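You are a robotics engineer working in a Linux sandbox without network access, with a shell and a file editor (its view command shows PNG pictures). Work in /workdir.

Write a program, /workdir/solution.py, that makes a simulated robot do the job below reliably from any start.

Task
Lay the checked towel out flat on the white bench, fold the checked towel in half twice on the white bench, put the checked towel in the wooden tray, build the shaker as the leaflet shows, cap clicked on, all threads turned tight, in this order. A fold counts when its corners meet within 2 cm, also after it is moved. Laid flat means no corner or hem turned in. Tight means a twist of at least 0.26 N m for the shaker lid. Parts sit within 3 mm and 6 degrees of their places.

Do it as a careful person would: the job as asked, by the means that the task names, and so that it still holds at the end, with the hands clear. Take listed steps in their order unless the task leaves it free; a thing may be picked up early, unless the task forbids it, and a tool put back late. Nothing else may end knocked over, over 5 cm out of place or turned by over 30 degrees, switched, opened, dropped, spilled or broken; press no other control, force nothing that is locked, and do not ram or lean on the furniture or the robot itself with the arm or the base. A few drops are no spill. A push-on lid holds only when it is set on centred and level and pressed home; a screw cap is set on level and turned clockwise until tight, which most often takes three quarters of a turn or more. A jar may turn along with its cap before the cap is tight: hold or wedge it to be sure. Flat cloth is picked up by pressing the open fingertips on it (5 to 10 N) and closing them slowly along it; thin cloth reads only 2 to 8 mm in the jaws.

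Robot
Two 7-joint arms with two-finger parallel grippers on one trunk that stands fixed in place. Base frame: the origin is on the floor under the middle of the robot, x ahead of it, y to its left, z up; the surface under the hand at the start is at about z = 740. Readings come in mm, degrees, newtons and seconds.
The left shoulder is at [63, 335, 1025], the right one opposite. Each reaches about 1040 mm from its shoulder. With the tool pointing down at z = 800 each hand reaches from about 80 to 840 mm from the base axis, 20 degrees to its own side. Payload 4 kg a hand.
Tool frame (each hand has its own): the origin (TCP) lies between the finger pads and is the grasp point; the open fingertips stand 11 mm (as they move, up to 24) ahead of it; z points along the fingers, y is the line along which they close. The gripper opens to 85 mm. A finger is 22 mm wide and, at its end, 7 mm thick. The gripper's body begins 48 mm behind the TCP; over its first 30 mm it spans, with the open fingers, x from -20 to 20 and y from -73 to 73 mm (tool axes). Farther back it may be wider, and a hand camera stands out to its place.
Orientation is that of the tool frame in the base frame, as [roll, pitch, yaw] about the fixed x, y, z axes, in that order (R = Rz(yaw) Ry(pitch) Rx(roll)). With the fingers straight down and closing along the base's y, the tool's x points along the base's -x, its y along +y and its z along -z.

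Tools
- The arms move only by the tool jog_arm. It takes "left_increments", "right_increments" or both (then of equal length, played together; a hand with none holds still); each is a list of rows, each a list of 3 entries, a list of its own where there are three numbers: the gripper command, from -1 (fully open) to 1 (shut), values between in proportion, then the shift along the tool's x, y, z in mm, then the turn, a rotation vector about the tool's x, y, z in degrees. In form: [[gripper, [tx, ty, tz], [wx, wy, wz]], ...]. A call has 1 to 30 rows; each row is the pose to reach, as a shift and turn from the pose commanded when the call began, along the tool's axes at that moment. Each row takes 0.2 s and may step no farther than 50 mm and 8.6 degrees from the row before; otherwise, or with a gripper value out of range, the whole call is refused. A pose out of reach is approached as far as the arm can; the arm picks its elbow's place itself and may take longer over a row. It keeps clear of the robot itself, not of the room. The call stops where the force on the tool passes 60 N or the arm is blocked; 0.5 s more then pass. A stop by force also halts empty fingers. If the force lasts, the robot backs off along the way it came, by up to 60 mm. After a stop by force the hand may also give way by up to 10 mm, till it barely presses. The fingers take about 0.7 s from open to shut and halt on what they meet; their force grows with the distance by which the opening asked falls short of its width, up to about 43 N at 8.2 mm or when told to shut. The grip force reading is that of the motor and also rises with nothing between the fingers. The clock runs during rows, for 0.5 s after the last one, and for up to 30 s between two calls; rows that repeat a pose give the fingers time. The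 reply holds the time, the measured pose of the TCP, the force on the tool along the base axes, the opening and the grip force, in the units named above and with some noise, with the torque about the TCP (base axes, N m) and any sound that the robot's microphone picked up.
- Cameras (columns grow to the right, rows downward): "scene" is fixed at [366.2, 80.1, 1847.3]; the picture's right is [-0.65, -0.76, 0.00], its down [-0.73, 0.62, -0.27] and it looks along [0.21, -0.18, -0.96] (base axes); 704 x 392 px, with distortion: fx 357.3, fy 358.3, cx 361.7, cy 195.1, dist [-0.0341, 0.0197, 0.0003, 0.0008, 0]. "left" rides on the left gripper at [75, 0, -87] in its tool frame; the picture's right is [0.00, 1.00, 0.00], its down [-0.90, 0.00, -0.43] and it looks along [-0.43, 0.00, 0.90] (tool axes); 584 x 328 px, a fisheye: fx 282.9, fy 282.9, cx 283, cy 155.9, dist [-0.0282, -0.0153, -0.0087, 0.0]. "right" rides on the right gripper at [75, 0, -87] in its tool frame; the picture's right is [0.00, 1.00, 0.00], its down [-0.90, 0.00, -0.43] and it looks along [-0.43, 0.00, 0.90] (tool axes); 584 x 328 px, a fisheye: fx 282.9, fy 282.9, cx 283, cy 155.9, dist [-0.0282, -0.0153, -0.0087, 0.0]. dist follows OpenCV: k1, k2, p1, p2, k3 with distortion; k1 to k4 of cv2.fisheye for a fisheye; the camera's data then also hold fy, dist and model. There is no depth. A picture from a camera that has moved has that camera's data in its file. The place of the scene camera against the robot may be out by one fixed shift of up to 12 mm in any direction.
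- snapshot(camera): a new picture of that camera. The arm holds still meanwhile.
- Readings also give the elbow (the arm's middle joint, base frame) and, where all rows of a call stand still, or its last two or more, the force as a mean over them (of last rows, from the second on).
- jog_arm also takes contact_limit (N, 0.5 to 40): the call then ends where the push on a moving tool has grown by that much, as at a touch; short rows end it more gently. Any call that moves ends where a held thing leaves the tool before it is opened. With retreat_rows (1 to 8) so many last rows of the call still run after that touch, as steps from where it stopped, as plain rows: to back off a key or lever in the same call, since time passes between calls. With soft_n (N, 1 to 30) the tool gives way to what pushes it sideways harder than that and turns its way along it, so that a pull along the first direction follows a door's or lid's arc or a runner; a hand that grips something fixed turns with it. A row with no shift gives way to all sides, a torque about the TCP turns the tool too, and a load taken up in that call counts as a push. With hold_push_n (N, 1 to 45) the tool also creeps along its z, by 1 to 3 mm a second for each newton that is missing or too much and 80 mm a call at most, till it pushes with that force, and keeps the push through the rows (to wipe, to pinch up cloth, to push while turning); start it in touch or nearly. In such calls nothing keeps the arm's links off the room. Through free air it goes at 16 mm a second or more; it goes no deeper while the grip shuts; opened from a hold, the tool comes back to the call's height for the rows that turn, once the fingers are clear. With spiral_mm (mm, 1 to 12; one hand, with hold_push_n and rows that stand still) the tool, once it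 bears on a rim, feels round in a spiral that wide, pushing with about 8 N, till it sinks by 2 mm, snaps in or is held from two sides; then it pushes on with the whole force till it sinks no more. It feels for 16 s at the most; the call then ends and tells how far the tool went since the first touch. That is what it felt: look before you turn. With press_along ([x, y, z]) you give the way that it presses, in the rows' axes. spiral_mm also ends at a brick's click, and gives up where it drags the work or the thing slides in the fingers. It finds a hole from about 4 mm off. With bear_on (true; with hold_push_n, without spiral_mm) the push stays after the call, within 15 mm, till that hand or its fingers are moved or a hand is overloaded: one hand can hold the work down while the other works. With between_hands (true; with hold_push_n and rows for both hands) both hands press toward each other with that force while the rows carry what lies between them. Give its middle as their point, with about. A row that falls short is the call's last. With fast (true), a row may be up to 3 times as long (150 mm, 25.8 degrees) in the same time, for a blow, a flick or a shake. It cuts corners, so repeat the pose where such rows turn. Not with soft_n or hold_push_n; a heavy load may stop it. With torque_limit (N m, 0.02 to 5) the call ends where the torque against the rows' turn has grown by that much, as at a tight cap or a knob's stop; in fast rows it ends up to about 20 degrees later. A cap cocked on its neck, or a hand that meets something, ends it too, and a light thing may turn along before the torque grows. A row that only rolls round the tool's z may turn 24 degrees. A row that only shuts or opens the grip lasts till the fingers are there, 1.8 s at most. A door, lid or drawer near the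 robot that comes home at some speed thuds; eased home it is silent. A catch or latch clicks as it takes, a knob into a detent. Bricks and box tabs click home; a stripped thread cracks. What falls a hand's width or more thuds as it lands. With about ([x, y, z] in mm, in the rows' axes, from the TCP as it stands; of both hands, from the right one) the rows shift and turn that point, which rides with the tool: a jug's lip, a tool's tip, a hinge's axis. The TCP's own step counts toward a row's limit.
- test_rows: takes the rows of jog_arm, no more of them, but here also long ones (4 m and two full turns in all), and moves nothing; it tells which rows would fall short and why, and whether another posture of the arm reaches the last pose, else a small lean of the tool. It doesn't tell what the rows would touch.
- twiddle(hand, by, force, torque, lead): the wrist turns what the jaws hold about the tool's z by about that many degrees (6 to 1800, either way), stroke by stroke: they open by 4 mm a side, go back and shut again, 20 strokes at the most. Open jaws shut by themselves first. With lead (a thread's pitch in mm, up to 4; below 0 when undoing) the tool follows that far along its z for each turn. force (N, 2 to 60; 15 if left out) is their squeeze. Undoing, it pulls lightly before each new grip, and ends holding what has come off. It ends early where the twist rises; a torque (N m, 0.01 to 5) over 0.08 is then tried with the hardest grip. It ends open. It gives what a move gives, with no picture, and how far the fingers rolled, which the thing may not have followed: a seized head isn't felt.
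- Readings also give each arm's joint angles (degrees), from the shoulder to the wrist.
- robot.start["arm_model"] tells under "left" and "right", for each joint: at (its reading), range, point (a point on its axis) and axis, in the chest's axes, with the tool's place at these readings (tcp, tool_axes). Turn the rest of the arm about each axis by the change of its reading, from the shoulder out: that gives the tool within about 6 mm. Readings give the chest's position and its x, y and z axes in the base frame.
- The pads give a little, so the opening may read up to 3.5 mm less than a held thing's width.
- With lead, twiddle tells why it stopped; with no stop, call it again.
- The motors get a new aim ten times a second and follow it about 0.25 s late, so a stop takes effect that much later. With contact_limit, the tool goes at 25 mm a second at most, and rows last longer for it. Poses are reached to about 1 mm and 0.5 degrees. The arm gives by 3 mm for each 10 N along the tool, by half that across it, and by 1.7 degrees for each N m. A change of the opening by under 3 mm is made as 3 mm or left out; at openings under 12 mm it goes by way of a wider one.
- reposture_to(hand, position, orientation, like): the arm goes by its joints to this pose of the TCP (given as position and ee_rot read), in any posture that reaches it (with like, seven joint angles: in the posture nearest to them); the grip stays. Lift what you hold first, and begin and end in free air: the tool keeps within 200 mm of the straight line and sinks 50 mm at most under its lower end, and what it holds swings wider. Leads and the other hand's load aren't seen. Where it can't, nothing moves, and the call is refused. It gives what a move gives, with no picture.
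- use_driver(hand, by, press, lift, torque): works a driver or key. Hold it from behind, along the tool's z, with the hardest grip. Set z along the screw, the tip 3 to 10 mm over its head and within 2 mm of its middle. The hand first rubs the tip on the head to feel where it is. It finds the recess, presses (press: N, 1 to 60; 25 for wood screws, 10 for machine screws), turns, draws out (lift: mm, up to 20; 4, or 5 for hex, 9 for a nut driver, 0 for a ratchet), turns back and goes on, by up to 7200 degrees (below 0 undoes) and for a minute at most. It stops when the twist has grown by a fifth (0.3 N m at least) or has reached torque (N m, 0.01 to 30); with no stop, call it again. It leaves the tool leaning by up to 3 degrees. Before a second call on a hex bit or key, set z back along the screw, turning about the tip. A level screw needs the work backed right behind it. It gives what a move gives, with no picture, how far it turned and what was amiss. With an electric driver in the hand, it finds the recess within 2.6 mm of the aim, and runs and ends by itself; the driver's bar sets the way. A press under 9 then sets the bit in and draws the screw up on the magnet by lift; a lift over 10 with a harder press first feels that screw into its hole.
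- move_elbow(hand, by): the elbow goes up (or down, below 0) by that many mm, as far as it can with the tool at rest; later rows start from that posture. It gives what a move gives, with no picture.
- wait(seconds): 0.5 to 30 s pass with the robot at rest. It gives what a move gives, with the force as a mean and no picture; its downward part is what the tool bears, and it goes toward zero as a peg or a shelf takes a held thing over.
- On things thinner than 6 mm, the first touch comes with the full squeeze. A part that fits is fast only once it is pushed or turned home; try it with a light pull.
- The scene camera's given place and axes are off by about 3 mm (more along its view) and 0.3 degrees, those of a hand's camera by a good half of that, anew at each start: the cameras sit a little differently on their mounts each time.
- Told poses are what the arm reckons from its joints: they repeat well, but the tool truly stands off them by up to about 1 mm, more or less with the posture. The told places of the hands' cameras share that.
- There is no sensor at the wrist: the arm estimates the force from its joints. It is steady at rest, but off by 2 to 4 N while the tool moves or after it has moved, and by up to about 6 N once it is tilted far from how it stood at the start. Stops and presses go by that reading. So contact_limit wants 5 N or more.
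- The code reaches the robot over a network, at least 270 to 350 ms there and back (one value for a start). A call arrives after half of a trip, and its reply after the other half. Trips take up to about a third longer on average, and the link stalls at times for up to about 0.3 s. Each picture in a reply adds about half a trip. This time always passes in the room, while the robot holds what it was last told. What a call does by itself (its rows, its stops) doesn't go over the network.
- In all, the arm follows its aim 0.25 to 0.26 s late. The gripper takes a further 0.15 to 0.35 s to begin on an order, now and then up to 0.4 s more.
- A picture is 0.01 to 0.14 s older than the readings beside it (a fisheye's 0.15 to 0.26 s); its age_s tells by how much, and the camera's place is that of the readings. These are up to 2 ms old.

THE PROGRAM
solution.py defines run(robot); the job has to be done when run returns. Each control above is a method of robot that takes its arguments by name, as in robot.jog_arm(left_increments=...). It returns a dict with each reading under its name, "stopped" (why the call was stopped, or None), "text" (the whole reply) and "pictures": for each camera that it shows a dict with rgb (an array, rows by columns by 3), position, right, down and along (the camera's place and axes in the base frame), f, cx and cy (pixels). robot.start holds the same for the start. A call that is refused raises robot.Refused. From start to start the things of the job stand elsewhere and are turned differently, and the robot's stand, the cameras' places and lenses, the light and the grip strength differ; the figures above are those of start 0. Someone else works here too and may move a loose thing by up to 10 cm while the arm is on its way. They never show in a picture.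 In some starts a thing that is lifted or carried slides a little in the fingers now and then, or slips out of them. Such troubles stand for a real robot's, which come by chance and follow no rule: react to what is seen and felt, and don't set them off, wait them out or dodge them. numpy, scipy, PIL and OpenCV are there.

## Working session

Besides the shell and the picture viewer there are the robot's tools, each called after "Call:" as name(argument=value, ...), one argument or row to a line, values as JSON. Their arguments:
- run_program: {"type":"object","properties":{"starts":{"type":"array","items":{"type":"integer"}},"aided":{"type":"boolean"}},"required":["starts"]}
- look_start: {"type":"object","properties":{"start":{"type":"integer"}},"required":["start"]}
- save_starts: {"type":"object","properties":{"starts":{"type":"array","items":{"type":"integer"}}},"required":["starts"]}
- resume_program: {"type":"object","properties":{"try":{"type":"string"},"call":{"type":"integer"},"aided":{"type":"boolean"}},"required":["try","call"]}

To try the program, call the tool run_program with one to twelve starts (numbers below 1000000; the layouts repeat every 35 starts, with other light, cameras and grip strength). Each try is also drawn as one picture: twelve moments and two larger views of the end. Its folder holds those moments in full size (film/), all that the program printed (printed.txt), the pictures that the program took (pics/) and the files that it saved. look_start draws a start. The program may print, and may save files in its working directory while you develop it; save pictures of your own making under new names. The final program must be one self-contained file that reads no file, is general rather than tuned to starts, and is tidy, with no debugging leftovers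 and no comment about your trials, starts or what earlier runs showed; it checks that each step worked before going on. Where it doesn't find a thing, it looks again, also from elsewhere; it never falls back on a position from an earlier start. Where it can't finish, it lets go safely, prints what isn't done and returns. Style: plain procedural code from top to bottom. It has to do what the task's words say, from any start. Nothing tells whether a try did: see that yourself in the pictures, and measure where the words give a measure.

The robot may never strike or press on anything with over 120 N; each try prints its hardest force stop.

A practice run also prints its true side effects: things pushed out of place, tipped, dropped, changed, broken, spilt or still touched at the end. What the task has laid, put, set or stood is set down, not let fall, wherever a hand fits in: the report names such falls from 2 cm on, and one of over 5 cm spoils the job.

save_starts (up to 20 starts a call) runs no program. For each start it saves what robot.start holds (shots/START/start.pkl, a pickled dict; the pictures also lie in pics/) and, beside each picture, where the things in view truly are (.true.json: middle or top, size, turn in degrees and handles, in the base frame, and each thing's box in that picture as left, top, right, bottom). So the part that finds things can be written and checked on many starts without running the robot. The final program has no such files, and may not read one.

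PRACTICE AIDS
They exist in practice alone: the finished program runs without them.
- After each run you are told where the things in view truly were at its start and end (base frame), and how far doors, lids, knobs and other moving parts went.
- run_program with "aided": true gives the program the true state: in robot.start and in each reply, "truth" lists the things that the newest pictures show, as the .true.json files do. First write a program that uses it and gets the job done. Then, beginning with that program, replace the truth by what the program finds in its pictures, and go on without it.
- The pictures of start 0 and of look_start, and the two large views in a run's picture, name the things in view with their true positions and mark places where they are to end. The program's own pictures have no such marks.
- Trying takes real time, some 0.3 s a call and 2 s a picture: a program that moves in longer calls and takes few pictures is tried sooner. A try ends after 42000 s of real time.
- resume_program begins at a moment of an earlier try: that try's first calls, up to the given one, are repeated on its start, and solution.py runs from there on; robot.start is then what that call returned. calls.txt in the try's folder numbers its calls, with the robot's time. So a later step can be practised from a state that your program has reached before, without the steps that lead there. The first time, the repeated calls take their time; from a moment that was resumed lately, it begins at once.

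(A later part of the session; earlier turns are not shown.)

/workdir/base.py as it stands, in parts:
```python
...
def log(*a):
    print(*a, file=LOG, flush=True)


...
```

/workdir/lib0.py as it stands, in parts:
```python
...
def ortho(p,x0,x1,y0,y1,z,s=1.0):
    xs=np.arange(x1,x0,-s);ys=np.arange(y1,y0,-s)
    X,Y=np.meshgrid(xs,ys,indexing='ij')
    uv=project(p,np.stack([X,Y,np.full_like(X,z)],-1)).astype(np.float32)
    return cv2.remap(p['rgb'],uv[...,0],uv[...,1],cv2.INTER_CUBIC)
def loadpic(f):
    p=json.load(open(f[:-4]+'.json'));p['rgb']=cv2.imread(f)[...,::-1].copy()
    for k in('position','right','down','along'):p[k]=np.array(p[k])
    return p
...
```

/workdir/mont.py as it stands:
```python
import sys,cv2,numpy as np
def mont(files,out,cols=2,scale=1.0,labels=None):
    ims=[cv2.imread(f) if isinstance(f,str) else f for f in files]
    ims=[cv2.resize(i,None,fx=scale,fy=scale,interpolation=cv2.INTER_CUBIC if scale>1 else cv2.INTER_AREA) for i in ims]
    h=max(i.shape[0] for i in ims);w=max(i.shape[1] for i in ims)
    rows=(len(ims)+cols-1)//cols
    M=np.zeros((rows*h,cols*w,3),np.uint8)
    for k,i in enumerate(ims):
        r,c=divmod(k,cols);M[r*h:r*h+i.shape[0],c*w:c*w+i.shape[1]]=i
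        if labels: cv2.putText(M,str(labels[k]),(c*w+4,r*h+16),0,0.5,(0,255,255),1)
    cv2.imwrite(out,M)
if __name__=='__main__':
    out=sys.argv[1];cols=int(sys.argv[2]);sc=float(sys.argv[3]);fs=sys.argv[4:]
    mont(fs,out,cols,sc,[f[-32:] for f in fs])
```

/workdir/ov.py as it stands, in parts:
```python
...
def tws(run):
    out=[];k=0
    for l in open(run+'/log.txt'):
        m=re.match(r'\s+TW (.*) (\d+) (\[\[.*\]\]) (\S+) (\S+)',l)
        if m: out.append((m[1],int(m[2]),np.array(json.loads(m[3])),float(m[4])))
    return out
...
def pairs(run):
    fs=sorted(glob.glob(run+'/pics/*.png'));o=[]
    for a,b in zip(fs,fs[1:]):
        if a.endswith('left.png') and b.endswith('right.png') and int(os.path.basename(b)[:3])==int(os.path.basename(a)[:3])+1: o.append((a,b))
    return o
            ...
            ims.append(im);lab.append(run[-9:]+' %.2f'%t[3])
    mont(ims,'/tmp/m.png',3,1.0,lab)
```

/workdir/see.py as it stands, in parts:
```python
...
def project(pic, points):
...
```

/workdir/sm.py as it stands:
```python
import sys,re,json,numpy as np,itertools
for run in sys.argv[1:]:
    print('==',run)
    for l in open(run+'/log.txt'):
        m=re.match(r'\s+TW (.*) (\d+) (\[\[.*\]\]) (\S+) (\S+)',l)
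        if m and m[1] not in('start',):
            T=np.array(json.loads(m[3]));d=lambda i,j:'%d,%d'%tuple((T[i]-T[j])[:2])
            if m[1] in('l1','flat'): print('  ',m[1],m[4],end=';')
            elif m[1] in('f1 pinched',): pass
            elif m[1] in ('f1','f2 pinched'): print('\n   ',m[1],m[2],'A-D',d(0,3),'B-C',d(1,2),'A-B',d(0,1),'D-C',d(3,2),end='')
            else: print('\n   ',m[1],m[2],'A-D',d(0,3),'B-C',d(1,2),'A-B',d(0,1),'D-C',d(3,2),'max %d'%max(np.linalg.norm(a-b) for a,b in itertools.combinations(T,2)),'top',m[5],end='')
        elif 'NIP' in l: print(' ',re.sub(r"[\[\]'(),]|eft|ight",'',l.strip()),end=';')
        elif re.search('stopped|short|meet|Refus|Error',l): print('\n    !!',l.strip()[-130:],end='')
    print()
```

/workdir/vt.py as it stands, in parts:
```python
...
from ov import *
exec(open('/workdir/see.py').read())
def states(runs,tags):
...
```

Call:
run_program(
  starts=[0,1,2,9,24,20,27,5,7,11,12,16],
  aided=true,
)

```text
start 0: the program ran to its end; ended at 224 s after 93 calls; force stops 0; side effects: none; picture: runs/020_start0/film.png
truly, at the start (base frame, mm): checked towel middle [554.0, -120.0, 743.0], its own corners [[347.0, 43.0, 744.0], [586.0, -129.0, 743.0], [723.0, -298.0, 741.0], [488.0, -103.0, 742.0]], 57% lying open; white bench top [680.0, 210.0, 740.0], turned -90.0 degrees; linen tray top [576.0, 215.0, 746.0], turned -75.0 degrees; shaker bottle middle [656.0, -438.0, 823.0], turned -16.0 degrees; wire mixing ball middle [441.0, -326.0, 768.0], turned -88.0 degrees; strainer middle [531.0, -323.0, 767.0], turned -88.0 degrees; carry ring middle [533.0, -407.0, 752.0], turned -88.0 degrees; shaker lid middle [409.0, -460.0, 764.0], turned -154.0 degrees; spout cap middle [663.0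, -356.0, 758.0], turned 114.0 degrees; grey draining board middle [533.0, -365.0, 746.0], turned -88.0 degrees; wooden tray middle [576.0, 215.0, 752.0], turned -75.0 degrees
truly, at the end (base frame, mm): checked towel middle [589.0, 224.0, 752.0], its own corners [[505.0, 121.0, 747.0], [514.0, 119.0, 761.0], [501.0, 130.0, 751.0], [477.0, 166.0, 747.0]], 29% lying open; white bench top [680.0, 210.0, 740.0], turned -90.0 degrees; linen tray top [576.0, 215.0, 746.0], turned -75.0 degrees; shaker bottle middle [656.0, -438.0, 823.0], turned -16.0 degrees; wire mixing ball middle [441.0, -326.0, 768.0], turned -88.0 degrees; strainer middle [531.0, -323.0, 767.0], turned -88.0 degrees; carry ring middle [533.0, -407.0, 752.0], turned -88.0 degrees; shaker lid middle [409.0, -460.0, 764.0], turned -154.0 degrees; spout cap middle [663.0, -356.0, 758.0], turned 114.0 degrees; wooden tray middle [576.0, 215.0, 752.0], turned -75.0 degrees; pink t-shirt middle [521.0, 483.0, 773.0], its own corners (two of the hem, then the upper outer ends) [[516.0, 485.0, 768.0], [520.0, 457.0, 741.0], [539.0, 532.0, 741.0], [565.0, 384.0, 741.0]], the middle of its top edge [593.0, 473.0, 742.0], 18% lying open; grey draining board middle [533.0, -365.0, 746.0], turned -88.0 degrees

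start 1: the program ran to its end; ended at 235 s after 94 calls; force stops 0; side effects: none; picture: runs/020_start1/film.png
truly, at the start (base frame, mm): checked towel middle [604.0, -120.0, 743.0], its own corners [[397.0, 43.0, 744.0], [636.0, -129.0, 743.0], [773.0, -298.0, 741.0], [538.0, -103.0, 742.0]], 57% lying open; white bench top [730.0, 210.0, 740.0], turned -90.0 degrees; linen tray top [607.0, 223.0, 746.0], turned -98.0 degrees; shaker bottle middle [650.0, -398.0, 823.0], turned -90.0 degrees; wire mixing ball middle [470.0, -318.0, 768.0], turned -90.0 degrees; strainer middle [560.0, -318.0, 767.0], turned -90.0 degrees; carry ring middle [558.0, -402.0, 752.0], turned -90.0 degrees; shaker lid middle [446.0, -442.0, 765.0], turned -126.0 degrees; spout cap middle [748.0, -433.0, 750.0], turned 161.0 degrees; grey draining board middle [560.0, -360.0, 746.0], turned -90.0 degrees
truly, at the end (base frame, mm): checked towel middle [555.0, 247.0, 760.0], its own corners [[376.0, 206.0, 741.0], [498.0, 212.0, 747.0], [538.0, 224.0, 749.0], [411.0, 172.0, 743.0]], 29% lying open; white bench top [730.0, 210.0, 740.0], turned -90.0 degrees; linen tray top [607.0, 223.0, 746.0], turned -98.0 degrees; shaker bottle middle [650.0, -398.0, 823.0], turned -90.0 degrees; wire mixing ball middle [470.0, -318.0, 768.0], turned -90.0 degrees; strainer middle [560.0, -318.0, 767.0], turned -90.0 degrees; carry ring middle [558.0, -402.0, 752.0], turned -90.0 degrees; shaker lid middle [446.0, -442.0, 765.0], turned -126.0 degrees; spout cap middle [748.0, -433.0, 750.0], turned 161.0 degrees; wooden tray middle [607.0, 223.0, 752.0], turned -98.0 degrees; grey draining board middle [560.0, -360.0, 746.0], turned -90.0 degrees; pink t-shirt middle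 [571.0, 483.0, 773.0], its own corners (two of the hem, then the upper outer ends) [[566.0, 485.0, 768.0], [570.0, 457.0, 741.0], [589.0, 532.0, 741.0], [615.0, 384.0, 741.0]], the middle of its top edge [643.0, 473.0, 742.0], 18% lying open; shaker leaflet middle [938.0, -220.0, 873.0], turned -84.0 degrees

start 2: the program ran to its end; ended at 87 s after 31 calls; force stops 0; side effects: checked towel is still touched; picture: runs/020_start2/film.png
truly, at the start (base frame, mm): checked towel middle [604.0, -220.0, 743.0], its own corners [[397.0, -57.0, 744.0], [636.0, -229.0, 743.0], [773.0, -398.0, 741.0], [538.0, -203.0, 742.0]], 57% lying open; white bench top [730.0, 110.0, 740.0], turned -90.0 degrees; linen tray top [698.0, 138.0, 746.0], turned -99.0 degrees; shaker bottle middle [668.0, -516.0, 823.0], turned -124.0 degrees; wire mixing ball middle [470.0, -418.0, 768.0], turned -90.0 degrees; strainer middle [560.0, -418.0, 767.0], turned -90.0 degrees; carry ring middle [558.0, -502.0, 752.0], turned -90.0 degrees; shaker lid middle [427.0, -483.0, 767.0], turned -173.0 degrees; spout cap middle [472.0, -562.0, 750.0], turned -161.0 degrees; wooden tray middle [698.0, 138.0, 752.0], turned -99.0 degrees; grey draining board middle [560.0, -460.0, 746.0], turned -90.0 degrees
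truly, at the end (base frame, mm): checked towel middle [546.0, -225.0, 746.0], its own corners [[684.0, -46.0, 741.0], [685.0, -353.0, 741.0], [526.0, -416.0, 771.0], [536.0, -195.0, 741.0]], 54% lying open; white bench top [730.0, 110.0, 740.0], turned -90.0 degrees; linen tray top [698.0, 138.0, 746.0], turned -99.0 degrees; shaker bottle middle [668.0, -516.0, 823.0], turned -124.0 degrees; wire mixing ball middle [470.0, -418.0, 768.0], turned -90.0 degrees; strainer middle [560.0, -418.0, 767.0], turned -90.0 degrees; carry ring middle [558.0, -502.0, 752.0], turned -90.0 degrees; shaker lid middle [427.0, -483.0, 767.0], turned -173.0 degrees; spout cap middle [472.0, -562.0, 750.0], turned -161.0 degrees; grey draining board middle [560.0, -460.0, 746.0], turned -90.0 degrees; wooden tray middle [698.0, 138.0, 752.0], turned -99.0 degrees; shaker leaflet middle [943.0, -322.0, 873.0], turned -91.0 degrees
EXC RuntimeError: no cloth

start 9: the program ran to its end; ended at 153 s after 59 calls; force stops 0; side effects: none; picture: runs/020_start9/film.png
truly, at the start (base frame, mm): checked towel middle [504.0, -220.0, 743.0], its own corners [[297.0, -57.0, 744.0], [536.0, -229.0, 743.0], [673.0, -398.0, 741.0], [438.0, -203.0, 742.0]], 57% lying open; white bench top [630.0, 110.0, 740.0], turned -90.0 degrees; linen tray top [483.0, 143.0, 746.0], turned -94.0 degrees; shaker bottle middle [601.0, -507.0, 823.0], turned 33.0 degrees; wire mixing ball middle [379.0, -415.0, 768.0], turned -90.0 degrees; strainer middle [469.0, -415.0, 767.0], turned -90.0 degrees; carry ring middle [468.0, -499.0, 752.0], turned -90.0 degrees; shaker lid middle [371.0, -499.0, 767.0], turned -90.0 degrees; spout cap middle [554.0, -415.0, 758.0], turned -90.0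 degrees; wooden tray middle [483.0, 143.0, 752.0], turned -94.0 degrees; grey draining board middle [469.0, -457.0, 746.0], turned -90.0 degrees; shaker leaflet middle [805.0, -263.0, 873.0], turned -89.0 degrees
truly, at the end (base frame, mm): checked towel middle [489.0, -212.0, 742.0], its own corners [[393.0, -41.0, 741.0], [370.0, -356.0, 741.0], [370.0, -362.0, 742.0], [392.0, -49.0, 742.0]], 51% lying open; white bench top [630.0, 110.0, 740.0], turned -90.0 degrees; linen tray top [483.0, 143.0, 746.0], turned -94.0 degrees; shaker bottle middle [601.0, -507.0, 823.0], turned 33.0 degrees; wire mixing ball middle [379.0, -415.0, 768.0], turned -90.0 degrees; strainer middle [469.0, -415.0, 767.0], turned -90.0 degrees; carry ring middle [468.0, -499.0, 752.0], turned -90.0 degrees; shaker lid middle [371.0, -499.0, 767.0], turned -90.0 degrees; spout cap middle [554.0, -415.0, 758.0], turned -90.0 degrees; shaker leaflet middle [805.0, -263.0, 873.0], turned -89.0 degrees; grey draining board middle [469.0, -457.0, 746.0], turned -90.0 degrees; wooden tray middle [483.0, 143.0, 752.0], turned -94.0 degrees
EXC RuntimeError: no cloth

start 24: the program ran to its end; ended at 231 s after 94 calls; force stops 0; side effects: none; picture: runs/020_start24/film.png
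truly, at the start (base frame, mm): checked towel middle [504.0, -170.0, 743.0], its own corners [[297.0, -7.0, 744.0], [536.0, -179.0, 743.0], [673.0, -348.0, 741.0], [438.0, -153.0, 742.0]], 57% lying open; white bench top [630.0, 160.0, 740.0], turned -90.0 degrees; linen tray top [548.0, 128.0, 746.0], turned -99.0 degrees; shaker bottle middle [550.0, -448.0, 823.0], turned -90.0 degrees; wire mixing ball middle [370.0, -368.0, 768.0], turned -90.0 degrees; strainer middle [647.0, -388.0, 759.0], turned 102.0 degrees; carry ring middle [467.0, -454.0, 752.0], turned 167.0 degrees; shaker lid middle [375.0, -457.0, 767.0], turned -180.0 degrees; spout cap middle [680.0, -467.0, 750.0], turned -64.0 degrees; wooden tray middle [548.0, 128.0, 752.0], turned -99.0 degrees; grey draining board middle [460.0, -410.0, 746.0], turned -90.0 degrees
truly, at the end (base frame, mm): checked towel middle [499.0, 154.0, 763.0], its own corners [[337.0, 143.0, 741.0], [442.0, 152.0, 747.0], [439.0, 133.0, 747.0], [337.0, 147.0, 741.0]], 27% lying open; white bench top [630.0, 160.0, 740.0], turned -90.0 degrees; linen tray top [548.0, 128.0, 746.0], turned -99.0 degrees; shaker bottle middle [550.0, -448.0, 823.0], turned -90.0 degrees; wire mixing ball middle [370.0, -368.0, 768.0], turned -90.0 degrees; strainer middle [647.0, -388.0, 759.0], turned 102.0 degrees; carry ring middle [467.0, -454.0, 752.0], turned 167.0 degrees; shaker lid middle [375.0, -457.0, 767.0], turned -180.0 degrees; spout cap middle [680.0, -467.0, 750.0], turned -64.0 degrees; wooden tray middle [548.0, 128.0, 752.0], turned -99.0 degrees; grey draining board middle [460.0, -410.0, 746.0], turned -90.0 degrees; pink t-shirt middle [471.0, 433.0, 773.0], its own corners (two of the hem, then the upper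 outer ends) [[466.0, 435.0, 768.0], [470.0, 407.0, 741.0], [489.0, 482.0, 741.0], [515.0, 334.0, 741.0]], the middle of its top edge [543.0, 423.0, 742.0], 18% lying open; shaker leaflet middle [832.0, -263.0, 873.0], turned -85.0 degrees

start 20: the program ran to its end; ended at 222 s after 92 calls; force stops 0; side effects: none; picture: runs/020_start20/film.png
truly, at the start (base frame, mm): checked towel middle [454.0, -170.0, 743.0], its own corners [[247.0, -7.0, 744.0], [486.0, -179.0, 743.0], [623.0, -348.0, 741.0], [388.0, -153.0, 742.0]], 57% lying open; white bench top [580.0, 160.0, 740.0], turned -90.0 degrees; linen tray top [465.0, 153.0, 746.0], turned -93.0 degrees; shaker bottle middle [637.0, -453.0, 815.0], turned 126.0 degrees; wire mixing ball middle [359.0, -403.0, 767.0], turned -75.0 degrees; strainer middle [398.0, -375.0, 767.0], turned -94.0 degrees; carry ring middle [390.0, -458.0, 752.0], turned -94.0 degrees; shaker lid middle [245.0, -492.0, 763.0], turned 131.0 degrees; spout cap middle [268.0, -394.0, 758.0], turned 14.0 degrees; grey draining board middle [395.0, -416.0, 746.0], turned -94.0 degrees; wooden tray middle [465.0, 153.0, 752.0], turned -93.0 degrees; shaker leaflet middle [762.0, -171.0, 873.0], turned -93.0 degrees
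truly, at the end (base frame, mm): checked towel middle [439.0, 166.0, 756.0], its own corners [[289.0, 237.0, 767.0], [334.0, 112.0, 747.0], [371.0, 58.0, 747.0], [302.0, 162.0, 775.0]], 34% lying open; white bench top [580.0, 160.0, 740.0], turned -90.0 degrees; linen tray top [465.0, 153.0, 746.0], turned -93.0 degrees; shaker bottle middle [637.0, -453.0, 815.0], turned 126.0 degrees; wire mixing ball middle [359.0, -403.0, 767.0], turned -75.0 degrees; strainer middle [398.0, -375.0, 767.0], turned -94.0 degrees; carry ring middle [390.0, -458.0, 752.0], turned -94.0 degrees; shaker lid middle [245.0, -492.0, 763.0], turned 131.0 degrees; spout cap middle [268.0, -394.0, 758.0], turned 14.0 degrees; wooden tray middle [465.0, 153.0, 752.0], turned -93.0 degrees; grey draining board middle [395.0, -416.0, 746.0], turned -94.0 degrees; shaker leaflet middle [777.0, -174.0, 873.0], turned -95.0 degrees; pink t-shirt middle [421.0, 433.0, 773.0], its own corners (two of the hem, then the upper outer ends) [[416.0, 435.0, 768.0], [420.0, 407.0, 741.0], [439.0, 482.0, 741.0], [465.0, 334.0, 741.0]], the middle of its top edge [493.0, 423.0, 742.0], 18% lying open

start 27: the program ran to its end; ended at 223 s after 93 calls; force stops 0; side effects: none; picture: runs/020_start27/film.png
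truly, at the start (base frame, mm): checked towel middle [604.0, -70.0, 743.0], its own corners [[397.0, 93.0, 744.0], [636.0, -79.0, 743.0], [773.0, -248.0, 741.0], [538.0, -53.0, 742.0]], 57% lying open; white bench top [730.0, 260.0, 740.0], turned -90.0 degrees; linen tray top [641.0, 288.0, 746.0], turned -82.0 degrees; shaker bottle middle [646.0, -349.0, 823.0], turned -88.0 degrees; wire mixing ball middle [464.0, -275.0, 768.0], turned -88.0 degrees; strainer middle [554.0, -272.0, 767.0], turned -88.0 degrees; carry ring middle [555.0, -356.0, 752.0], turned -88.0 degrees; shaker lid middle [404.0, -348.0, 764.0], turned 65.0 degrees; spout cap middle [828.0, -358.0, 750.0], turned -16.0 degrees; grey draining board middle [555.0, -314.0, 746.0], turned -88.0 degrees; wooden tray middle [641.0, 288.0, 752.0], turned -82.0 degrees
truly, at the end (base frame, mm): checked towel middle [598.0, 314.0, 763.0], its own corners [[428.0, 294.0, 741.0], [573.0, 299.0, 747.0], [568.0, 300.0, 748.0], [484.0, 201.0, 741.0]], 30% lying open; white bench top [730.0, 260.0, 740.0], turned -90.0 degrees; linen tray top [641.0, 288.0, 746.0], turned -82.0 degrees; shaker bottle middle [646.0, -349.0, 823.0], turned -88.0 degrees; wire mixing ball middle [464.0, -275.0, 768.0], turned -88.0 degrees; strainer middle [554.0, -272.0, 767.0], turned -88.0 degrees; carry ring middle [555.0, -356.0, 752.0], turned -88.0 degrees; shaker lid middle [404.0, -348.0, 764.0], turned 65.0 degrees; spout cap middle [828.0, -358.0, 750.0], turned -16.0 degrees; wooden tray middle [641.0, 288.0, 752.0], turned -82.0 degrees; pink t-shirt middle [571.0, 533.0, 773.0], its own corners (two of the hem, then the upper outer ends) [[566.0, 535.0, 768.0], [570.0, 507.0, 741.0], [589.0, 582.0, 741.0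], [615.0, 434.0, 741.0]], the middle of its top edge [643.0, 523.0, 742.0], 18% lying open; grey draining board middle [555.0, -314.0, 746.0], turned -88.0 degrees; shaker leaflet middle [946.0, -87.0, 873.0], turned -92.0 degrees

start 5: the program ran to its end; ended at 242 s after 104 calls; force stops 0; side effects: none; picture: runs/020_start5/film.png
truly, at the start (base frame, mm): checked towel middle [604.0, -170.0, 743.0], its own corners [[397.0, -7.0, 744.0], [636.0, -179.0, 743.0], [773.0, -348.0, 741.0], [538.0, -153.0, 742.0]], 57% lying open; white bench top [730.0, 160.0, 740.0], turned -90.0 degrees; linen tray top [548.0, 141.0, 746.0], turned -89.0 degrees; shaker bottle middle [650.0, -448.0, 823.0], turned -90.0 degrees; wire mixing ball middle [401.0, -376.0, 759.0], turned -83.0 degrees; strainer middle [560.0, -368.0, 767.0], turned -90.0 degrees; carry ring middle [558.0, -452.0, 752.0], turned -90.0 degrees; shaker lid middle [462.0, -452.0, 767.0], turned -90.0 degrees; spout cap middle [783.0, -435.0, 750.0], turned 170.0 degrees; wooden tray middle [548.0, 141.0, 752.0], turned -89.0 degrees; grey draining board middle [560.0, -410.0, 746.0], turned -90.0 degrees
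truly, at the end (base frame, mm): checked towel middle [531.0, 186.0, 761.0], its own corners [[368.0, 204.0, 753.0], [493.0, 80.0, 760.0], [441.0, 145.0, 755.0], [413.0, 273.0, 741.0]], 27% lying open; white bench top [730.0, 160.0, 740.0], turned -90.0 degrees; linen tray top [548.0, 141.0, 746.0], turned -89.0 degrees; shaker bottle middle [650.0, -448.0, 823.0], turned -90.0 degrees; wire mixing ball middle [401.0, -376.0, 759.0], turned -83.0 degrees; strainer middle [560.0, -368.0, 767.0], turned -90.0 degrees; carry ring middle [558.0, -452.0, 752.0], turned -90.0 degrees; shaker lid middle [462.0, -452.0, 767.0], turned -90.0 degrees; spout cap middle [783.0, -435.0, 750.0], turned 170.0 degrees; wooden tray middle [548.0, 141.0, 752.0], turned -89.0 degrees; grey draining board middle [560.0, -410.0, 746.0], turned -90.0 degrees; pink t-shirt middle [571.0, 433.0, 773.0], its own corners (two of the hem, then the upper outer ends) [[566.0, 435.0, 768.0], [570.0, 407.0, 741.0], [589.0, 482.0, 741.0], [615.0, 334.0, 741.0]], the middle of its top edge [643.0, 423.0, 742.0], 18% lying open; shaker leaflet middle [935.0, -255.0, 873.0], turned -94.0 degrees

start 7: the program ran to its end; ended at 245 s after 95 calls; force stops 0; side effects: none; picture: runs/020_start7/film.png
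truly, at the start (base frame, mm): checked towel middle [554.0, -120.0, 743.0], its own corners [[347.0, 43.0, 744.0], [586.0, -129.0, 743.0], [723.0, -298.0, 741.0], [488.0, -103.0, 742.0]], 57% lying open; white bench top [680.0, 210.0, 740.0], turned -90.0 degrees; linen tray top [652.0, 212.0, 746.0], turned -116.0 degrees; shaker bottle middle [618.0, -389.0, 823.0], turned -174.0 degrees; wire mixing ball middle [386.0, -332.0, 767.0], turned -121.0 degrees; strainer middle [503.0, -319.0, 767.0], turned -91.0 degrees; carry ring middle [501.0, -403.0, 752.0], turned -91.0 degrees; shaker lid middle [404.0, -402.0, 767.0], turned -91.0 degrees; spout cap middle [588.0, -320.0, 758.0], turned -91.0 degrees; grey draining board middle [503.0, -361.0, 746.0], turned -91.0 degrees; wooden tray middle [652.0, 212.0, 752.0], turned -116.0 degrees
truly, at the end (base frame, mm): checked towel middle [672.0, 214.0, 759.0], its own corners [[570.0, 141.0, 747.0], [593.0, 203.0, 747.0], [553.0, 325.0, 767.0], [554.0, 304.0, 748.0]], 28% lying open; white bench top [680.0, 210.0, 740.0], turned -90.0 degrees; linen tray top [652.0, 212.0, 746.0], turned -116.0 degrees; shaker bottle middle [618.0, -389.0, 823.0], turned -174.0 degrees; wire mixing ball middle [386.0, -332.0, 767.0], turned -121.0 degrees; strainer middle [503.0, -319.0, 767.0], turned -91.0 degrees; carry ring middle [501.0, -403.0, 752.0], turned -91.0 degrees; shaker lid middle [404.0, -402.0, 767.0], turned -91.0 degrees; spout cap middle [588.0, -320.0, 758.0], turned -91.0 degrees; wooden tray middle [652.0, 212.0, 752.0], turned -116.0 degrees; grey draining board middle [503.0, -361.0, 746.0], turned -91.0 degrees; pink t-shirt middle [521.0, 483.0, 773.0], its own corners (two of the hem, then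 the upper outer ends) [[516.0, 485.0, 768.0], [520.0, 457.0, 741.0], [539.0, 532.0, 741.0], [565.0, 384.0, 741.0]], the middle of its top edge [593.0, 473.0, 742.0], 18% lying open; shaker leaflet middle [874.0, -229.0, 873.0], turned -92.0 degrees

start 11: the program ran to its end; ended at 267 s after 96 calls; force stops 0; side effects: none; picture: runs/020_start11/film.png
truly, at the start (base frame, mm): checked towel middle [504.0, -220.0, 743.0], its own corners [[297.0, -57.0, 744.0], [536.0, -229.0, 743.0], [673.0, -398.0, 741.0], [438.0, -203.0, 742.0]], 57% lying open; white bench top [630.0, 110.0, 740.0], turned -90.0 degrees; linen tray top [595.0, 62.0, 746.0], turned -88.0 degrees; shaker bottle middle [550.0, -451.0, 823.0], turned -75.0 degrees; wire mixing ball middle [338.0, -453.0, 767.0], turned 34.0 degrees; strainer middle [460.0, -418.0, 767.0], turned -90.0 degrees; carry ring middle [458.0, -502.0, 752.0], turned -90.0 degrees; shaker lid middle [343.0, -545.0, 764.0], turned 120.0 degrees; spout cap middle [663.0, -490.0, 750.0], turned 34.0 degrees; grey draining board middle [460.0, -460.0, 746.0], turned -90.0 degrees; wooden tray middle [595.0, 62.0, 752.0], turned -88.0 degrees
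truly, at the end (base frame, mm): checked towel middle [636.0, 82.0, 761.0], its own corners [[695.0, 106.0, 747.0], [632.0, 8.0, 754.0], [438.0, 81.0, 742.0], [529.0, 5.0, 749.0]], 32% lying open; white bench top [630.0, 110.0, 740.0], turned -90.0 degrees; linen tray top [618.0, 63.0, 746.0], turned -86.0 degrees; shaker bottle middle [550.0, -451.0, 823.0], turned -75.0 degrees; wire mixing ball middle [338.0, -453.0, 767.0], turned 34.0 degrees; strainer middle [460.0, -418.0, 767.0], turned -90.0 degrees; carry ring middle [458.0, -502.0, 752.0], turned -90.0 degrees; shaker lid middle [343.0, -545.0, 764.0], turned 120.0 degrees; spout cap middle [663.0, -490.0, 750.0], turned 34.0 degrees; wooden tray middle [618.0, 63.0, 752.0], turned -86.0 degrees; grey draining board middle [460.0, -460.0, 746.0], turned -90.0 degrees; pink t-shirt middle [471.0, 383.0, 773.0], its own corners (two of the hem, then the upper outer ends) [[466.0, 385.0, 768.0], [470.0, 357.0, 741.0], [489.0, 432.0, 741.0], [515.0, 284.0, 741.0]], the middle of its top edge [543.0, 373.0, 742.0], 18% lying open; shaker leaflet middle [830.0, -311.0, 873.0], turned -88.0 degrees

start 12: the program ran to its end; ended at 227 s after 95 calls; force stops 0; side effects: none; picture: runs/020_start12/film.png
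truly, at the start (base frame, mm): checked towel middle [554.0, -120.0, 743.0], its own corners [[347.0, 43.0, 744.0], [586.0, -129.0, 743.0], [723.0, -298.0, 741.0], [488.0, -103.0, 742.0]], 57% lying open; white bench top [680.0, 210.0, 740.0], turned -90.0 degrees; linen tray top [601.0, 196.0, 746.0], turned -94.0 degrees; shaker bottle middle [692.0, -368.0, 815.0], turned -129.0 degrees; wire mixing ball middle [430.0, -367.0, 767.0], turned 108.0 degrees; strainer middle [517.0, -321.0, 767.0], turned -87.0 degrees; carry ring middle [567.0, -411.0, 752.0], turned 131.0 degrees; shaker lid middle [422.0, -444.0, 767.0], turned -91.0 degrees; spout cap middle [346.0, -375.0, 750.0], turned 140.0 degrees; grey draining board middle [519.0, -363.0, 746.0], turned -87.0 degrees; wooden tray middle [601.0, 196.0, 752.0], turned -94.0 degrees
truly, at the end (base frame, mm): checked towel middle [584.0, 232.0, 758.0], its own corners [[426.0, 217.0, 745.0], [547.0, 206.0, 747.0], [529.0, 181.0, 747.0], [413.0, 204.0, 750.0]], 34% lying open; white bench top [680.0, 210.0, 740.0], turned -90.0 degrees; linen tray top [601.0, 196.0, 746.0], turned -94.0 degrees; shaker bottle middle [692.0, -368.0, 815.0], turned -129.0 degrees; wire mixing ball middle [430.0, -367.0, 767.0], turned 108.0 degrees; strainer middle [517.0, -321.0, 767.0], turned -87.0 degrees; carry ring middle [567.0, -411.0, 752.0], turned 131.0 degrees; shaker lid middle [422.0, -444.0, 767.0], turned -91.0 degrees; spout cap middle [346.0, -375.0, 750.0], turned 140.0 degrees; wooden tray middle [601.0, 196.0, 752.0], turned -94.0 degrees; grey draining board middle [519.0, -363.0, 746.0], turned -87.0 degrees; pink t-shirt middle [521.0, 483.0, 773.0], its own corners (two of the hem, then the upper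 outer ends) [[516.0, 485.0, 768.0], [520.0, 457.0, 741.0], [539.0, 532.0, 741.0], [565.0, 384.0, 741.0]], the middle of its top edge [593.0, 473.0, 742.0], 18% lying open; shaker leaflet middle [870.0, -174.0, 873.0], turned -83.0 degrees

start 16: the program ran to its end; ended at 262 s after 95 calls; force stops 0; side effects: none; picture: runs/020_start16/film.png
truly, at the start (base frame, mm): checked towel middle [554.0, -170.0, 743.0], its own corners [[347.0, -7.0, 744.0], [586.0, -179.0, 743.0], [723.0, -348.0, 741.0], [488.0, -153.0, 742.0]], 57% lying open; white bench top [680.0, 160.0, 740.0], turned -90.0 degrees; linen tray top [559.0, 119.0, 746.0], turned -88.0 degrees; shaker bottle middle [635.0, -469.0, 823.0], turned -106.0 degrees; wire mixing ball middle [419.0, -368.0, 768.0], turned -89.0 degrees; strainer middle [509.0, -367.0, 767.0], turned -89.0 degrees; carry ring middle [509.0, -451.0, 752.0], turned -89.0 degrees; shaker lid middle [367.0, -493.0, 763.0], turned -11.0 degrees; spout cap middle [657.0, -406.0, 754.0], turned 91.0 degrees; grey draining board middle [510.0, -409.0, 746.0], turned -89.0 degrees; wooden tray middle [559.0, 119.0, 752.0], turned -88.0 degrees
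truly, at the end (base frame, mm): checked towel middle [600.0, 133.0, 758.0], its own corners [[600.0, -14.0, 775.0], [509.0, 34.0, 757.0], [456.0, 94.0, 747.0], [471.0, 127.0, 747.0]], 35% lying open; white bench top [680.0, 160.0, 740.0], turned -90.0 degrees; linen tray top [559.0, 120.0, 746.0], turned -88.0 degrees; shaker bottle middle [635.0, -469.0, 823.0], turned -106.0 degrees; wire mixing ball middle [419.0, -368.0, 768.0], turned -89.0 degrees; strainer middle [509.0, -367.0, 767.0], turned -89.0 degrees; carry ring middle [509.0, -451.0, 752.0], turned -89.0 degrees; shaker lid middle [367.0, -493.0, 763.0], turned -11.0 degrees; wooden tray middle [559.0, 120.0, 752.0], turned -88.0 degrees; grey draining board middle [510.0, -409.0, 746.0], turned -89.0 degrees; pink t-shirt middle [521.0, 433.0, 773.0], its own corners (two of the hem, then the upper outer ends) [[516.0, 434.0, 768.0], [520.0, 407.0, 741.0], [539.0, 482.0, 741.0], [565.0, 334.0, 741.0]], the middle of its top edge [593.0, 423.0, 742.0], 18% lying open; shaker leaflet middle [863.0, -285.0, 873.0], turned -91.0 degrees
```

```bash
cd /workdir && python sm.py runs/020_start{0,1,2,9,24,20,27,5,7,11,12,16}; grep -c weak runs/020_*/log.txt
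```

```text
== runs/020_start0
  NIP 50 l 2.7 42.4 r 2.3 40.2;   l1 0.58;  NIP 46 l 2.3 40.5 r 2.3 42.3;   flat 1.0;  NIP 44 l 2.3 42.9 r 2.3 42.9;
    f1 45 A-D -2,6 B-C -1,5 A-B 2,315 D-C 3,314  NIP 56 l 7.6 39.2;
    f2 pinched 52 A-D -8,5 B-C -3,3 A-B 7,299 D-C 12,297
    f2 up 54 A-D -5,-5 B-C 1,11 A-B 1,39 D-C 7,55 max 55 top 955.0
    f2 61 A-D -32,-3 B-C -2,15 A-B -5,37 D-C 25,55 max 60 top 788.0  NIP scoop 4.0 43.0;
    sq pinched 68 A-D -33,0 B-C -8,19 A-B -7,43 D-C 18,62 max 64 top 787.0
    sq up 70 A-D -10,-32 B-C -7,-9 A-B 11,6 D-C 14,29 max 43 top 1030.0
    f3 77 A-D -10,-27 B-C 11,-13 A-B -9,8 D-C 12,22 max 37 top 778.0  NIP scoop 4.0 42.4;
    t pinched 85 A-D -11,-27 B-C 11,-11 A-B -11,6 D-C 11,22 max 35 top 782.0
    t up 87 A-D -12,-51 B-C -10,-13 A-B 12,3 D-C 14,41 max 64 top 1037.0
    !! h, approached as far as the arm can: row 6 (row 6: joint 4, 6 at its end (1 is at the shoulder); short by 21.0 mm and 1.0 degrees)
    stowed 93 A-D 28,-45 B-C 13,-11 A-B -9,2 D-C -24,36 max 61 top 784.0
== runs/020_start1
  NIP 50 l 3.1 40.4 r 2.4 33.1;   l1 0.6;  NIP 46 l 2.4 39.7 r 2.4 40.5;   flat 0.99;  NIP 44 l 2.4 39.6 r 2.4 39.7;
    f1 45 A-D 7,12 B-C 1,19 A-B 6,307 D-C 0,314  NIP 56 l 2.1 32.3;
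    f2 pinched 52 A-D -1,14 B-C -2,19 A-B 3,300 D-C 2,305
    f2 up 54 A-D 54,126 B-C 18,-54 A-B 1,251 D-C -35,71 max 251 top 948.0
    f2 61 A-D 131,103 B-C 32,-30 A-B 78,198 D-C -21,65 max 213 top 785.0  NIP scoop 2.1 39.6;
    sq pinched 68 A-D 133,99 B-C 25,-29 A-B 82,195 D-C -26,67 max 211 top 784.0
    sq up 70 A-D 41,-10 B-C -9,3 A-B 57,136 D-C 7,149 max 166 top 1024.0
    f3 77 A-D -20,-8 B-C -16,-7 A-B -96,125 D-C -92,126 max 162 top 781.0  NIP scoop 2.4 39.6;
    t pinched 86 A-D -20,-10 B-C -17,-6 A-B -98,125 D-C -95,129 max 165 top 780.0
    t up 88 A-D -15,-19 B-C -15,-2 A-B -93,74 D-C -93,91 max 160 top 1036.0
    !! each, approached as far as the arm can: row 6 (row 6: joint 4 at its end (1 is at the shoulder); short by 14.0 mm and 0.0 degrees)
    stowed 94 A-D -35,34 B-C -40,-12 A-B -122,-6 D-C -127,-52 max 163 top 785.0
== runs/020_start2
  NIP 50 l 3.2 32.4 r 2.5 32.5;   l1 0.59;  NIP 46 l 0.0 27.2 r 2.5 32.6;  NIP 52 l 0.0 26.5;  NIP 58 l 0.0 26.2;
    !! raise RuntimeError("no cloth")
    !! RuntimeError: no cloth
== runs/020_start9
  NIP 50 l 2.7 41.4 r 2.3 42.5;   l1 0.6;  NIP 46 l 2.3 41.5 r 2.3 41.9;   flat 0.95;  NIP 44 l 2.3 41.6 r 2.3 42.4;
    f1 47 A-D 0,8 B-C -1,6 A-B 2,316 D-C 1,314  NIP 56 l 0.0 33.4;  NIP 70 l 0.0 33.4;
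    !! raise RuntimeError("no cloth")
    !! RuntimeError: no cloth
== runs/020_start24
  NIP 50 l 3.1 34.9 r 2.5 35.0;   l1 0.57;  NIP 46 l 2.5 34.8 r 2.5 35.0;   flat 1.0;  NIP 44 l 2.5 34.6 r 2.5 34.3;
    f1 46 A-D 0,3 B-C -1,6 A-B 7,312 D-C 6,315  NIP 56 l 2.5 34.6;
    f2 pinched 54 A-D 1,3 B-C -6,4 A-B 7,310 D-C 0,311
    f2 up 56 A-D 5,0 B-C 6,-26 A-B 7,144 D-C 8,118 max 144 top 954.0
    f2 63 A-D 10,-2 B-C -3,-27 A-B 10,110 D-C -3,85 max 112 top 791.0  NIP scoop 2.0 34.7;
    sq pinched 70 A-D 10,-2 B-C -3,-27 A-B 9,110 D-C -4,85 max 112 top 786.0
    sq up 72 A-D 19,-13 B-C -23,-5 A-B 5,152 D-C -37,160 max 184 top 1025.0
    f3 79 A-D -12,-42 B-C 29,-12 A-B -114,182 D-C -73,212 max 246 top 781.0  NIP scoop 2.0 34.8;
    t pinched 86 A-D -12,-42 B-C 23,-7 A-B -117,184 D-C -82,219 max 249 top 782.0
    t up 88 A-D -2,-30 B-C 25,11 A-B -150,94 D-C -123,135 max 199 top 1014.0
    !! h, approached as far as the arm can: row 6 (row 6: joint 4, 6 at its end (1 is at the shoulder); short by 29.0 mm and 0.0 degrees)
    stowed 94 A-D 0,-4 B-C 3,19 A-B -105,-9 D-C -102,14 max 105 top 804.0
== runs/020_start20
  NIP 50 l 3.2 31.8 r 2.4 31.6;   l1 0.59;  NIP 46 l 2.4 32.0 r 2.4 31.5;   flat 0.99;  NIP 44 l 2.4 31.5 r 2.4 31.6;
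    f1 45 A-D -2,10 B-C -2,11 A-B 2,313 D-C 2,314  NIP 56 l 6.4 32.1;
    f2 pinched 52 A-D -3,11 B-C -4,6 A-B 2,285 D-C 1,280
    f2 up 54 A-D -5,-18 B-C 4,0 A-B -9,38 D-C 0,56 max 56 top 947.0
    f2 61 A-D -4,-39 B-C 15,3 A-B 14,37 D-C 33,79 max 85 top 783.0  NIP scoop 4.1 31.5;
    sq pinched 68 A-D 0,-35 B-C 24,6 A-B 7,32 D-C 31,73 max 79 top 809.0
    sq up 70 A-D -48,-50 B-C 7,-7 A-B 3,6 D-C 58,49 max 77 top 1049.0
    f3 77 A-D 37,-72 B-C -3,0 A-B 5,-4 D-C -35,68 max 80 top 770.0  NIP scoop 2.0 31.9;
    t pinched 84 A-D 37,-71 B-C -3,0 A-B 5,-3 D-C -35,68 max 80 top 765.0
    t up 86 A-D 41,-38 B-C 23,42 A-B -24,33 D-C -42,113 max 137 top 1015.0
    stowed 92 A-D -13,75 B-C -37,54 A-B -45,125 D-C -69,104 max 197 top 784.0
== runs/020_start27
  NIP 50 l 2.9 28.0 r 2.6 28.1;   l1 0.56;  NIP 46 l 2.6 27.8 r 2.6 27.9;   flat 0.98;  NIP 44 l 2.6 27.9 r 2.6 27.9;
    f1 46 A-D -1,7 B-C -1,9 A-B 3,313 D-C 3,315  NIP 56 l 6.7 28.2;
    f2 pinched 53 A-D -3,7 B-C -2,6 A-B 2,282 D-C 3,281
    f2 up 55 A-D -2,-12 B-C 12,10 A-B -18,-8 D-C -4,14 max 19 top 961.0
    !!  out of reach, approached as far as the arm can: row 4 (row 4: the arm would meet the other arm; short by 10.0 mm and 0.0 degrees)
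    f2 62 A-D -15,-2 B-C 10,6 A-B -28,20 D-C -3,28 max 34 top 796.0  NIP scoop 3.5 27.2;
    sq pinched 69 A-D -15,-2 B-C 9,5 A-B -27,23 D-C -3,30 max 35 top 795.0
    sq up 71 A-D -14,-2 B-C 32,9 A-B -142,43 D-C -96,54 max 165 top 1019.0
    f3 78 A-D 4,20 B-C 6,13 A-B -69,30 D-C -67,23 max 111 top 790.0  NIP scoop 3.5 26.0;
    t pinched 85 A-D 9,19 B-C -1,19 A-B -60,30 D-C -70,30 max 114 top 790.0
    t up 87 A-D -15,20 B-C 4,7 A-B -127,-20 D-C -108,-33 max 161 top 1036.0
    !! each, approached as far as the arm can: row 7 (row 7: joint 4 at its end (1 is at the shoulder); short by 39.0 mm and 0.0 degrees)
    stowed 93 A-D -56,93 B-C 5,-1 A-B -145,-5 D-C -84,-99 max 145 top 794.0
== runs/020_start5
  NIP 50 l 3.1 24.7 r 2.4 24.7;   l1 0.59;  NIP 46 l 2.4 24.6 r 2.4 24.6;   flat 1.0;  NIP 44 l 2.4 24.7 r 2.4 25.5;
    f1 55 A-D 0,26 B-C -15,29 A-B -12,310 D-C -27,313  NIP 46 l 2.0 25.0;
    f2 pinched 62 A-D -9,29 B-C -23,27 A-B -9,305 D-C -23,303
    f2 up 64 A-D 83,122 B-C 24,-100 A-B 33,237 D-C -26,15 max 239 top 977.0
    f2 71 A-D 106,44 B-C 20,-54 A-B 61,180 D-C -25,82 max 190 top 790.0  NIP scoop 9.5 19.4;
    sq pinched 80 A-D 109,35 B-C 21,-53 A-B 63,172 D-C -25,84 max 183 top 793.0
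    sq up 82 A-D 28,6 B-C -8,-31 A-B 46,146 D-C 10,109 max 174 top 1024.0
    f3 89 A-D -93,38 B-C 28,-14 A-B -112,155 D-C 9,103 max 192 top 805.0  NIP scoop 3.1 25.4;
    t pinched 96 A-D -94,40 B-C 28,-13 A-B -116,158 D-C 6,105 max 197 top 781.0
    t up 98 A-D -58,-15 B-C -25,10 A-B -66,39 D-C -33,64 max 111 top 1013.0
    !! h, approached as far as the arm can: row 6 (row 6: joint 4, 6 at its end (1 is at the shoulder); short by 30.0 mm and 0.0 degrees)
    stowed 104 A-D -45,-69 B-C 52,-65 A-B -125,124 D-C -28,128 max 209 top 791.0
== runs/020_start7
  NIP 50 l 3.2 32.8 r 2.5 32.8;   l1 0.58;  NIP 46 l 2.5 33.3 r 2.5 33.3;   flat 0.97;  NIP 44 l 2.5 32.9 r 2.5 33.0;
    f1 46 A-D 0,6 B-C -1,6 A-B 4,315 D-C 3,315  NIP 44 l 1.5 33.3 r 2.1 33.0;
    f2 pinched 53 A-D -3,8 B-C 19,-17 A-B -7,292 D-C 15,267
    f2 up 55 A-D 120,122 B-C 113,-165 A-B 1,287 D-C -6,0 max 287 top 947.0
    f2 64 A-D 161,92 B-C 131,-118 A-B 25,241 D-C -5,31 max 242 top 791.0  NIP scoop 4.4 32.4;
    sq pinched 70 A-D 161,93 B-C 125,-119 A-B 31,242 D-C -5,30 max 244 top 792.0
    sq up 72 A-D -22,-102 B-C -78,-46 A-B 76,-64 D-C 20,-8 max 127 top 1023.0
    f3 79 A-D 49,-96 B-C 75,-88 A-B -5,-68 D-C 21,-60 max 171 top 801.0  NIP scoop 3.6 33.0;
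    t pinched 87 A-D 53,-110 B-C 86,-96 A-B -13,-74 D-C 20,-60 max 185 top 805.0
    t up 89 A-D -31,-146 B-C 16,-82 A-B 12,-65 D-C 59,-1 max 172 top 1039.0
    !! each, approached as far as the arm can: row 7 (row 7: joint 4 at its end (1 is at the shoulder); short by 11.0 mm and 0.0 degrees)
    stowed 95 A-D 16,-163 B-C 40,-122 A-B -23,-62 D-C 1,-21 max 185 top 817.0
== runs/020_start11
  NIP 50 l 2.8 37.6 r 2.5 35.4;   l1 0.56;  NIP 46 l 2.5 39.9 r 2.5 39.9;   flat 0.99;  NIP 44 l 2.5 38.3 r 2.5 39.7;
    f1 45 A-D 1,6 B-C 0,8 A-B 12,312 D-C 11,314  NIP 56 l 1.5 40.0 r 2.5 40.1;
    f2 pinched 53 A-D 5,18 B-C 7,-11 A-B 33,294 D-C 35,265
    f2 up 55 A-D 134,112 B-C 115,-100 A-B 22,227 D-C 3,15 max 228 top 955.0
    f2 64 A-D 221,78 B-C 118,-112 A-B 107,189 D-C 4,-1 max 237 top 794.0  NIP scoop 6.5 27.9;
    sq pinched 72 A-D 222,71 B-C 105,-107 A-B 121,176 D-C 4,-2 max 236 top 805.0
    sq up 74 A-D 12,11 B-C -34,-111 A-B 45,101 D-C -1,-21 max 161 top 1043.0
    f3 81 A-D 191,10 B-C 103,-124 A-B 104,119 D-C 16,-15 max 207 top 807.0  NIP scoop 4.5 25.4;
    t pinched 88 A-D 177,12 B-C 111,-100 A-B 82,98 D-C 16,-14 max 193 top 808.0
    t up 90 A-D 42,58 B-C 18,-89 A-B 27,88 D-C 3,-59 max 223 top 1037.0
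    !! each, approached as far as the arm can: row 8 (row 8: joint 4 at its end (1 is at the shoulder); short by 41.0 mm and 0.0 degrees)
    stowed 96 A-D 166,101 B-C 194,-73 A-B 63,98 D-C 91,-76 max 258 top 805.0
== runs/020_start12
  NIP 50 l 3.0 38.4 r 2.3 39.1;   l1 0.6;  NIP 46 l 2.3 38.2 r 2.3 38.8;   flat 0.92;  NIP 44 l 2.3 38.7 r 2.3 38.8;
    f1 45 A-D -1,8 B-C -2,8 A-B 4,315 D-C 3,315  NIP 66 l 1.9 36.7 r 14.1 36.9;
    f2 pinched 52 A-D 0,14 B-C -3,10 A-B 16,265 D-C 13,261
    f2 up 54 A-D 147,100 B-C 126,-57 A-B 23,178 D-C 2,21 max 199 top 953.0
    f2 63 A-D 189,37 B-C 141,-43 A-B 55,134 D-C 7,54 max 216 top 787.0  NIP 54 l 2.3 39.0;
    sq pinched 69 A-D 190,39 B-C 116,-33 A-B 55,136 D-C -19,64 max 199 top 791.0
    sq up 71 A-D 162,65 B-C -10,25 A-B 1,120 D-C -171,80 max 197 top 1019.0
    f3 78 A-D -40,92 B-C 8,-11 A-B -124,83 D-C -76,-20 max 151 top 776.0  NIP 54 l 3.0 39.0;
    t pinched 87 A-D -33,101 B-C 6,-9 A-B -143,88 D-C -104,-22 max 168 top 780.0
    t up 89 A-D 63,29 B-C 13,51 A-B -83,28 D-C -133,50 max 178 top 1018.0
    !! reach, approached as far as the arm can: row 6 (row 6: joint 4 at its end (1 is at the shoulder); short by 7.0 mm and 0.0 degrees)
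    stowed 95 A-D 13,13 B-C 18,25 A-B -121,11 D-C -116,23 max 134 top 785.0
== runs/020_start16
  NIP 50 l 3.2 38.6 r 2.4 39.3;   l1 0.6;  NIP 46 l 2.4 36.2 r 2.4 38.5;   flat 0.98;  NIP 44 l 2.4 38.6 r 2.4 38.3;
    f1 45 A-D -2,3 B-C -1,6 A-B 3,303 D-C 4,306  NIP 56 l 3.2 38.1 r 2.4 38.5;
    f2 pinched 52 A-D -2,15 B-C -1,-1 A-B 26,272 D-C 27,256
    f2 up 54 A-D 128,75 B-C 103,-75 A-B 47,142 D-C 22,-8 max 176 top 953.0
    f2 63 A-D 168,10 B-C 102,-39 A-B 89,90 D-C 23,41 max 197 top 787.0  NIP scoop 5.1 38.9;
    sq pinched 70 A-D 182,-23 B-C 88,-40 A-B 114,59 D-C 20,42 max 202 top 797.0
    sq up 72 A-D -14,-156 B-C -30,-57 A-B 57,-50 D-C 41,49 max 204 top 1051.0
    f3 79 A-D 139,-164 B-C 65,-76 A-B 108,-44 D-C 34,44 max 214 top 788.0  NIP scoop 4.5 38.9;
    t pinched 87 A-D 141,-167 B-C 58,-68 A-B 103,-42 D-C 20,57 max 218 top 792.0
    t up 89 A-D -44,-133 B-C -18,-26 A-B -4,-67 D-C 22,40 max 175 top 1045.0
    !! h, approached as far as the arm can: row 7 (row 7: joint 4, 6 at its end (1 is at the shoulder); short by 42.0 mm and 2.0 degrees)
    stowed 95 A-D 129,-141 B-C 53,-60 A-B 91,-48 D-C 15,33 max 193 top 794.0
runs/020_start0/log.txt:2
runs/020_start1/log.txt:3
runs/020_start11/log.txt:3
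runs/020_start12/log.txt:2
runs/020_start16/log.txt:2
runs/020_start2/log.txt:2
runs/020_start20/log.txt:1
runs/020_start24/log.txt:2
runs/020_start27/log.txt:2
runs/020_start5/log.txt:12
runs/020_start7/log.txt:2
runs/020_start9/log.txt:2
```

```bash
cd /workdir && cat > /tmp/tv2.py <<'E'
import sys,math;sys.path.insert(0,'/workdir')
from ov import *
exec(open('/workdir/see.py').read())
ims=[];lab=[]
for run in sys.argv[1:]:
    T={t[0]:t for t in tws(run)}
    P=pairs(run)
    fs=sorted(glob.glob(run+'/pics/*.png'))
    # pictures in order of snaps
    idx=[l.split() for l in open(run+'/log.txt')]
    for tag in ('f2 up','f2','sq up','f3'):
        t=T[tag]
        c=t[2].mean(0)
        # find pic: count snapshots
        n=0;names=[]
        for l in open(run+'/log.txt'):
            if ' snap ' in l or l.strip().startswith('TW'): names.append(l)
        k=[i for i,l in enumerate(names) if l.strip().startswith('TW %s %d'%(tag,t[1]))][0]
        f=fs[3+k]
        if 'up' in tag:
            im=cv2.imread(f)[:328,120:448]
            p=loadpic(f)
            for n,q in zip('ABCD',t[2]):
                uv=project(p,q)-[120,0];cv2.putText(im,n,(int(uv[0]),int(uv[1])),0,0.45,(0,0,255),1)
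        else:
            p=loadpic(fs[3+k-1]);x1=c[0]+280;y1=c[1]+220
            im=ortho(p,c[0]-48,x1,c[1]-108,y1,748,1.0)[...,::-1].copy()
            for n,q in zip('ABCD',t[2]):
                uv=(int(y1-q[1]),int(x1-q[0]));cv2.circle(im,uv,3,(0,0,255),1);cv2.putText(im,n,uv,0,0.45,(0,0,255),1)
        ims.append(im);lab.append(run[-7:]+' '+tag)
mont(ims,'/tmp/m.png',4,1.0,lab)
E
python /tmp/tv2.py runs/020_start{0,27,20,24}
```

```text
(no output)
```

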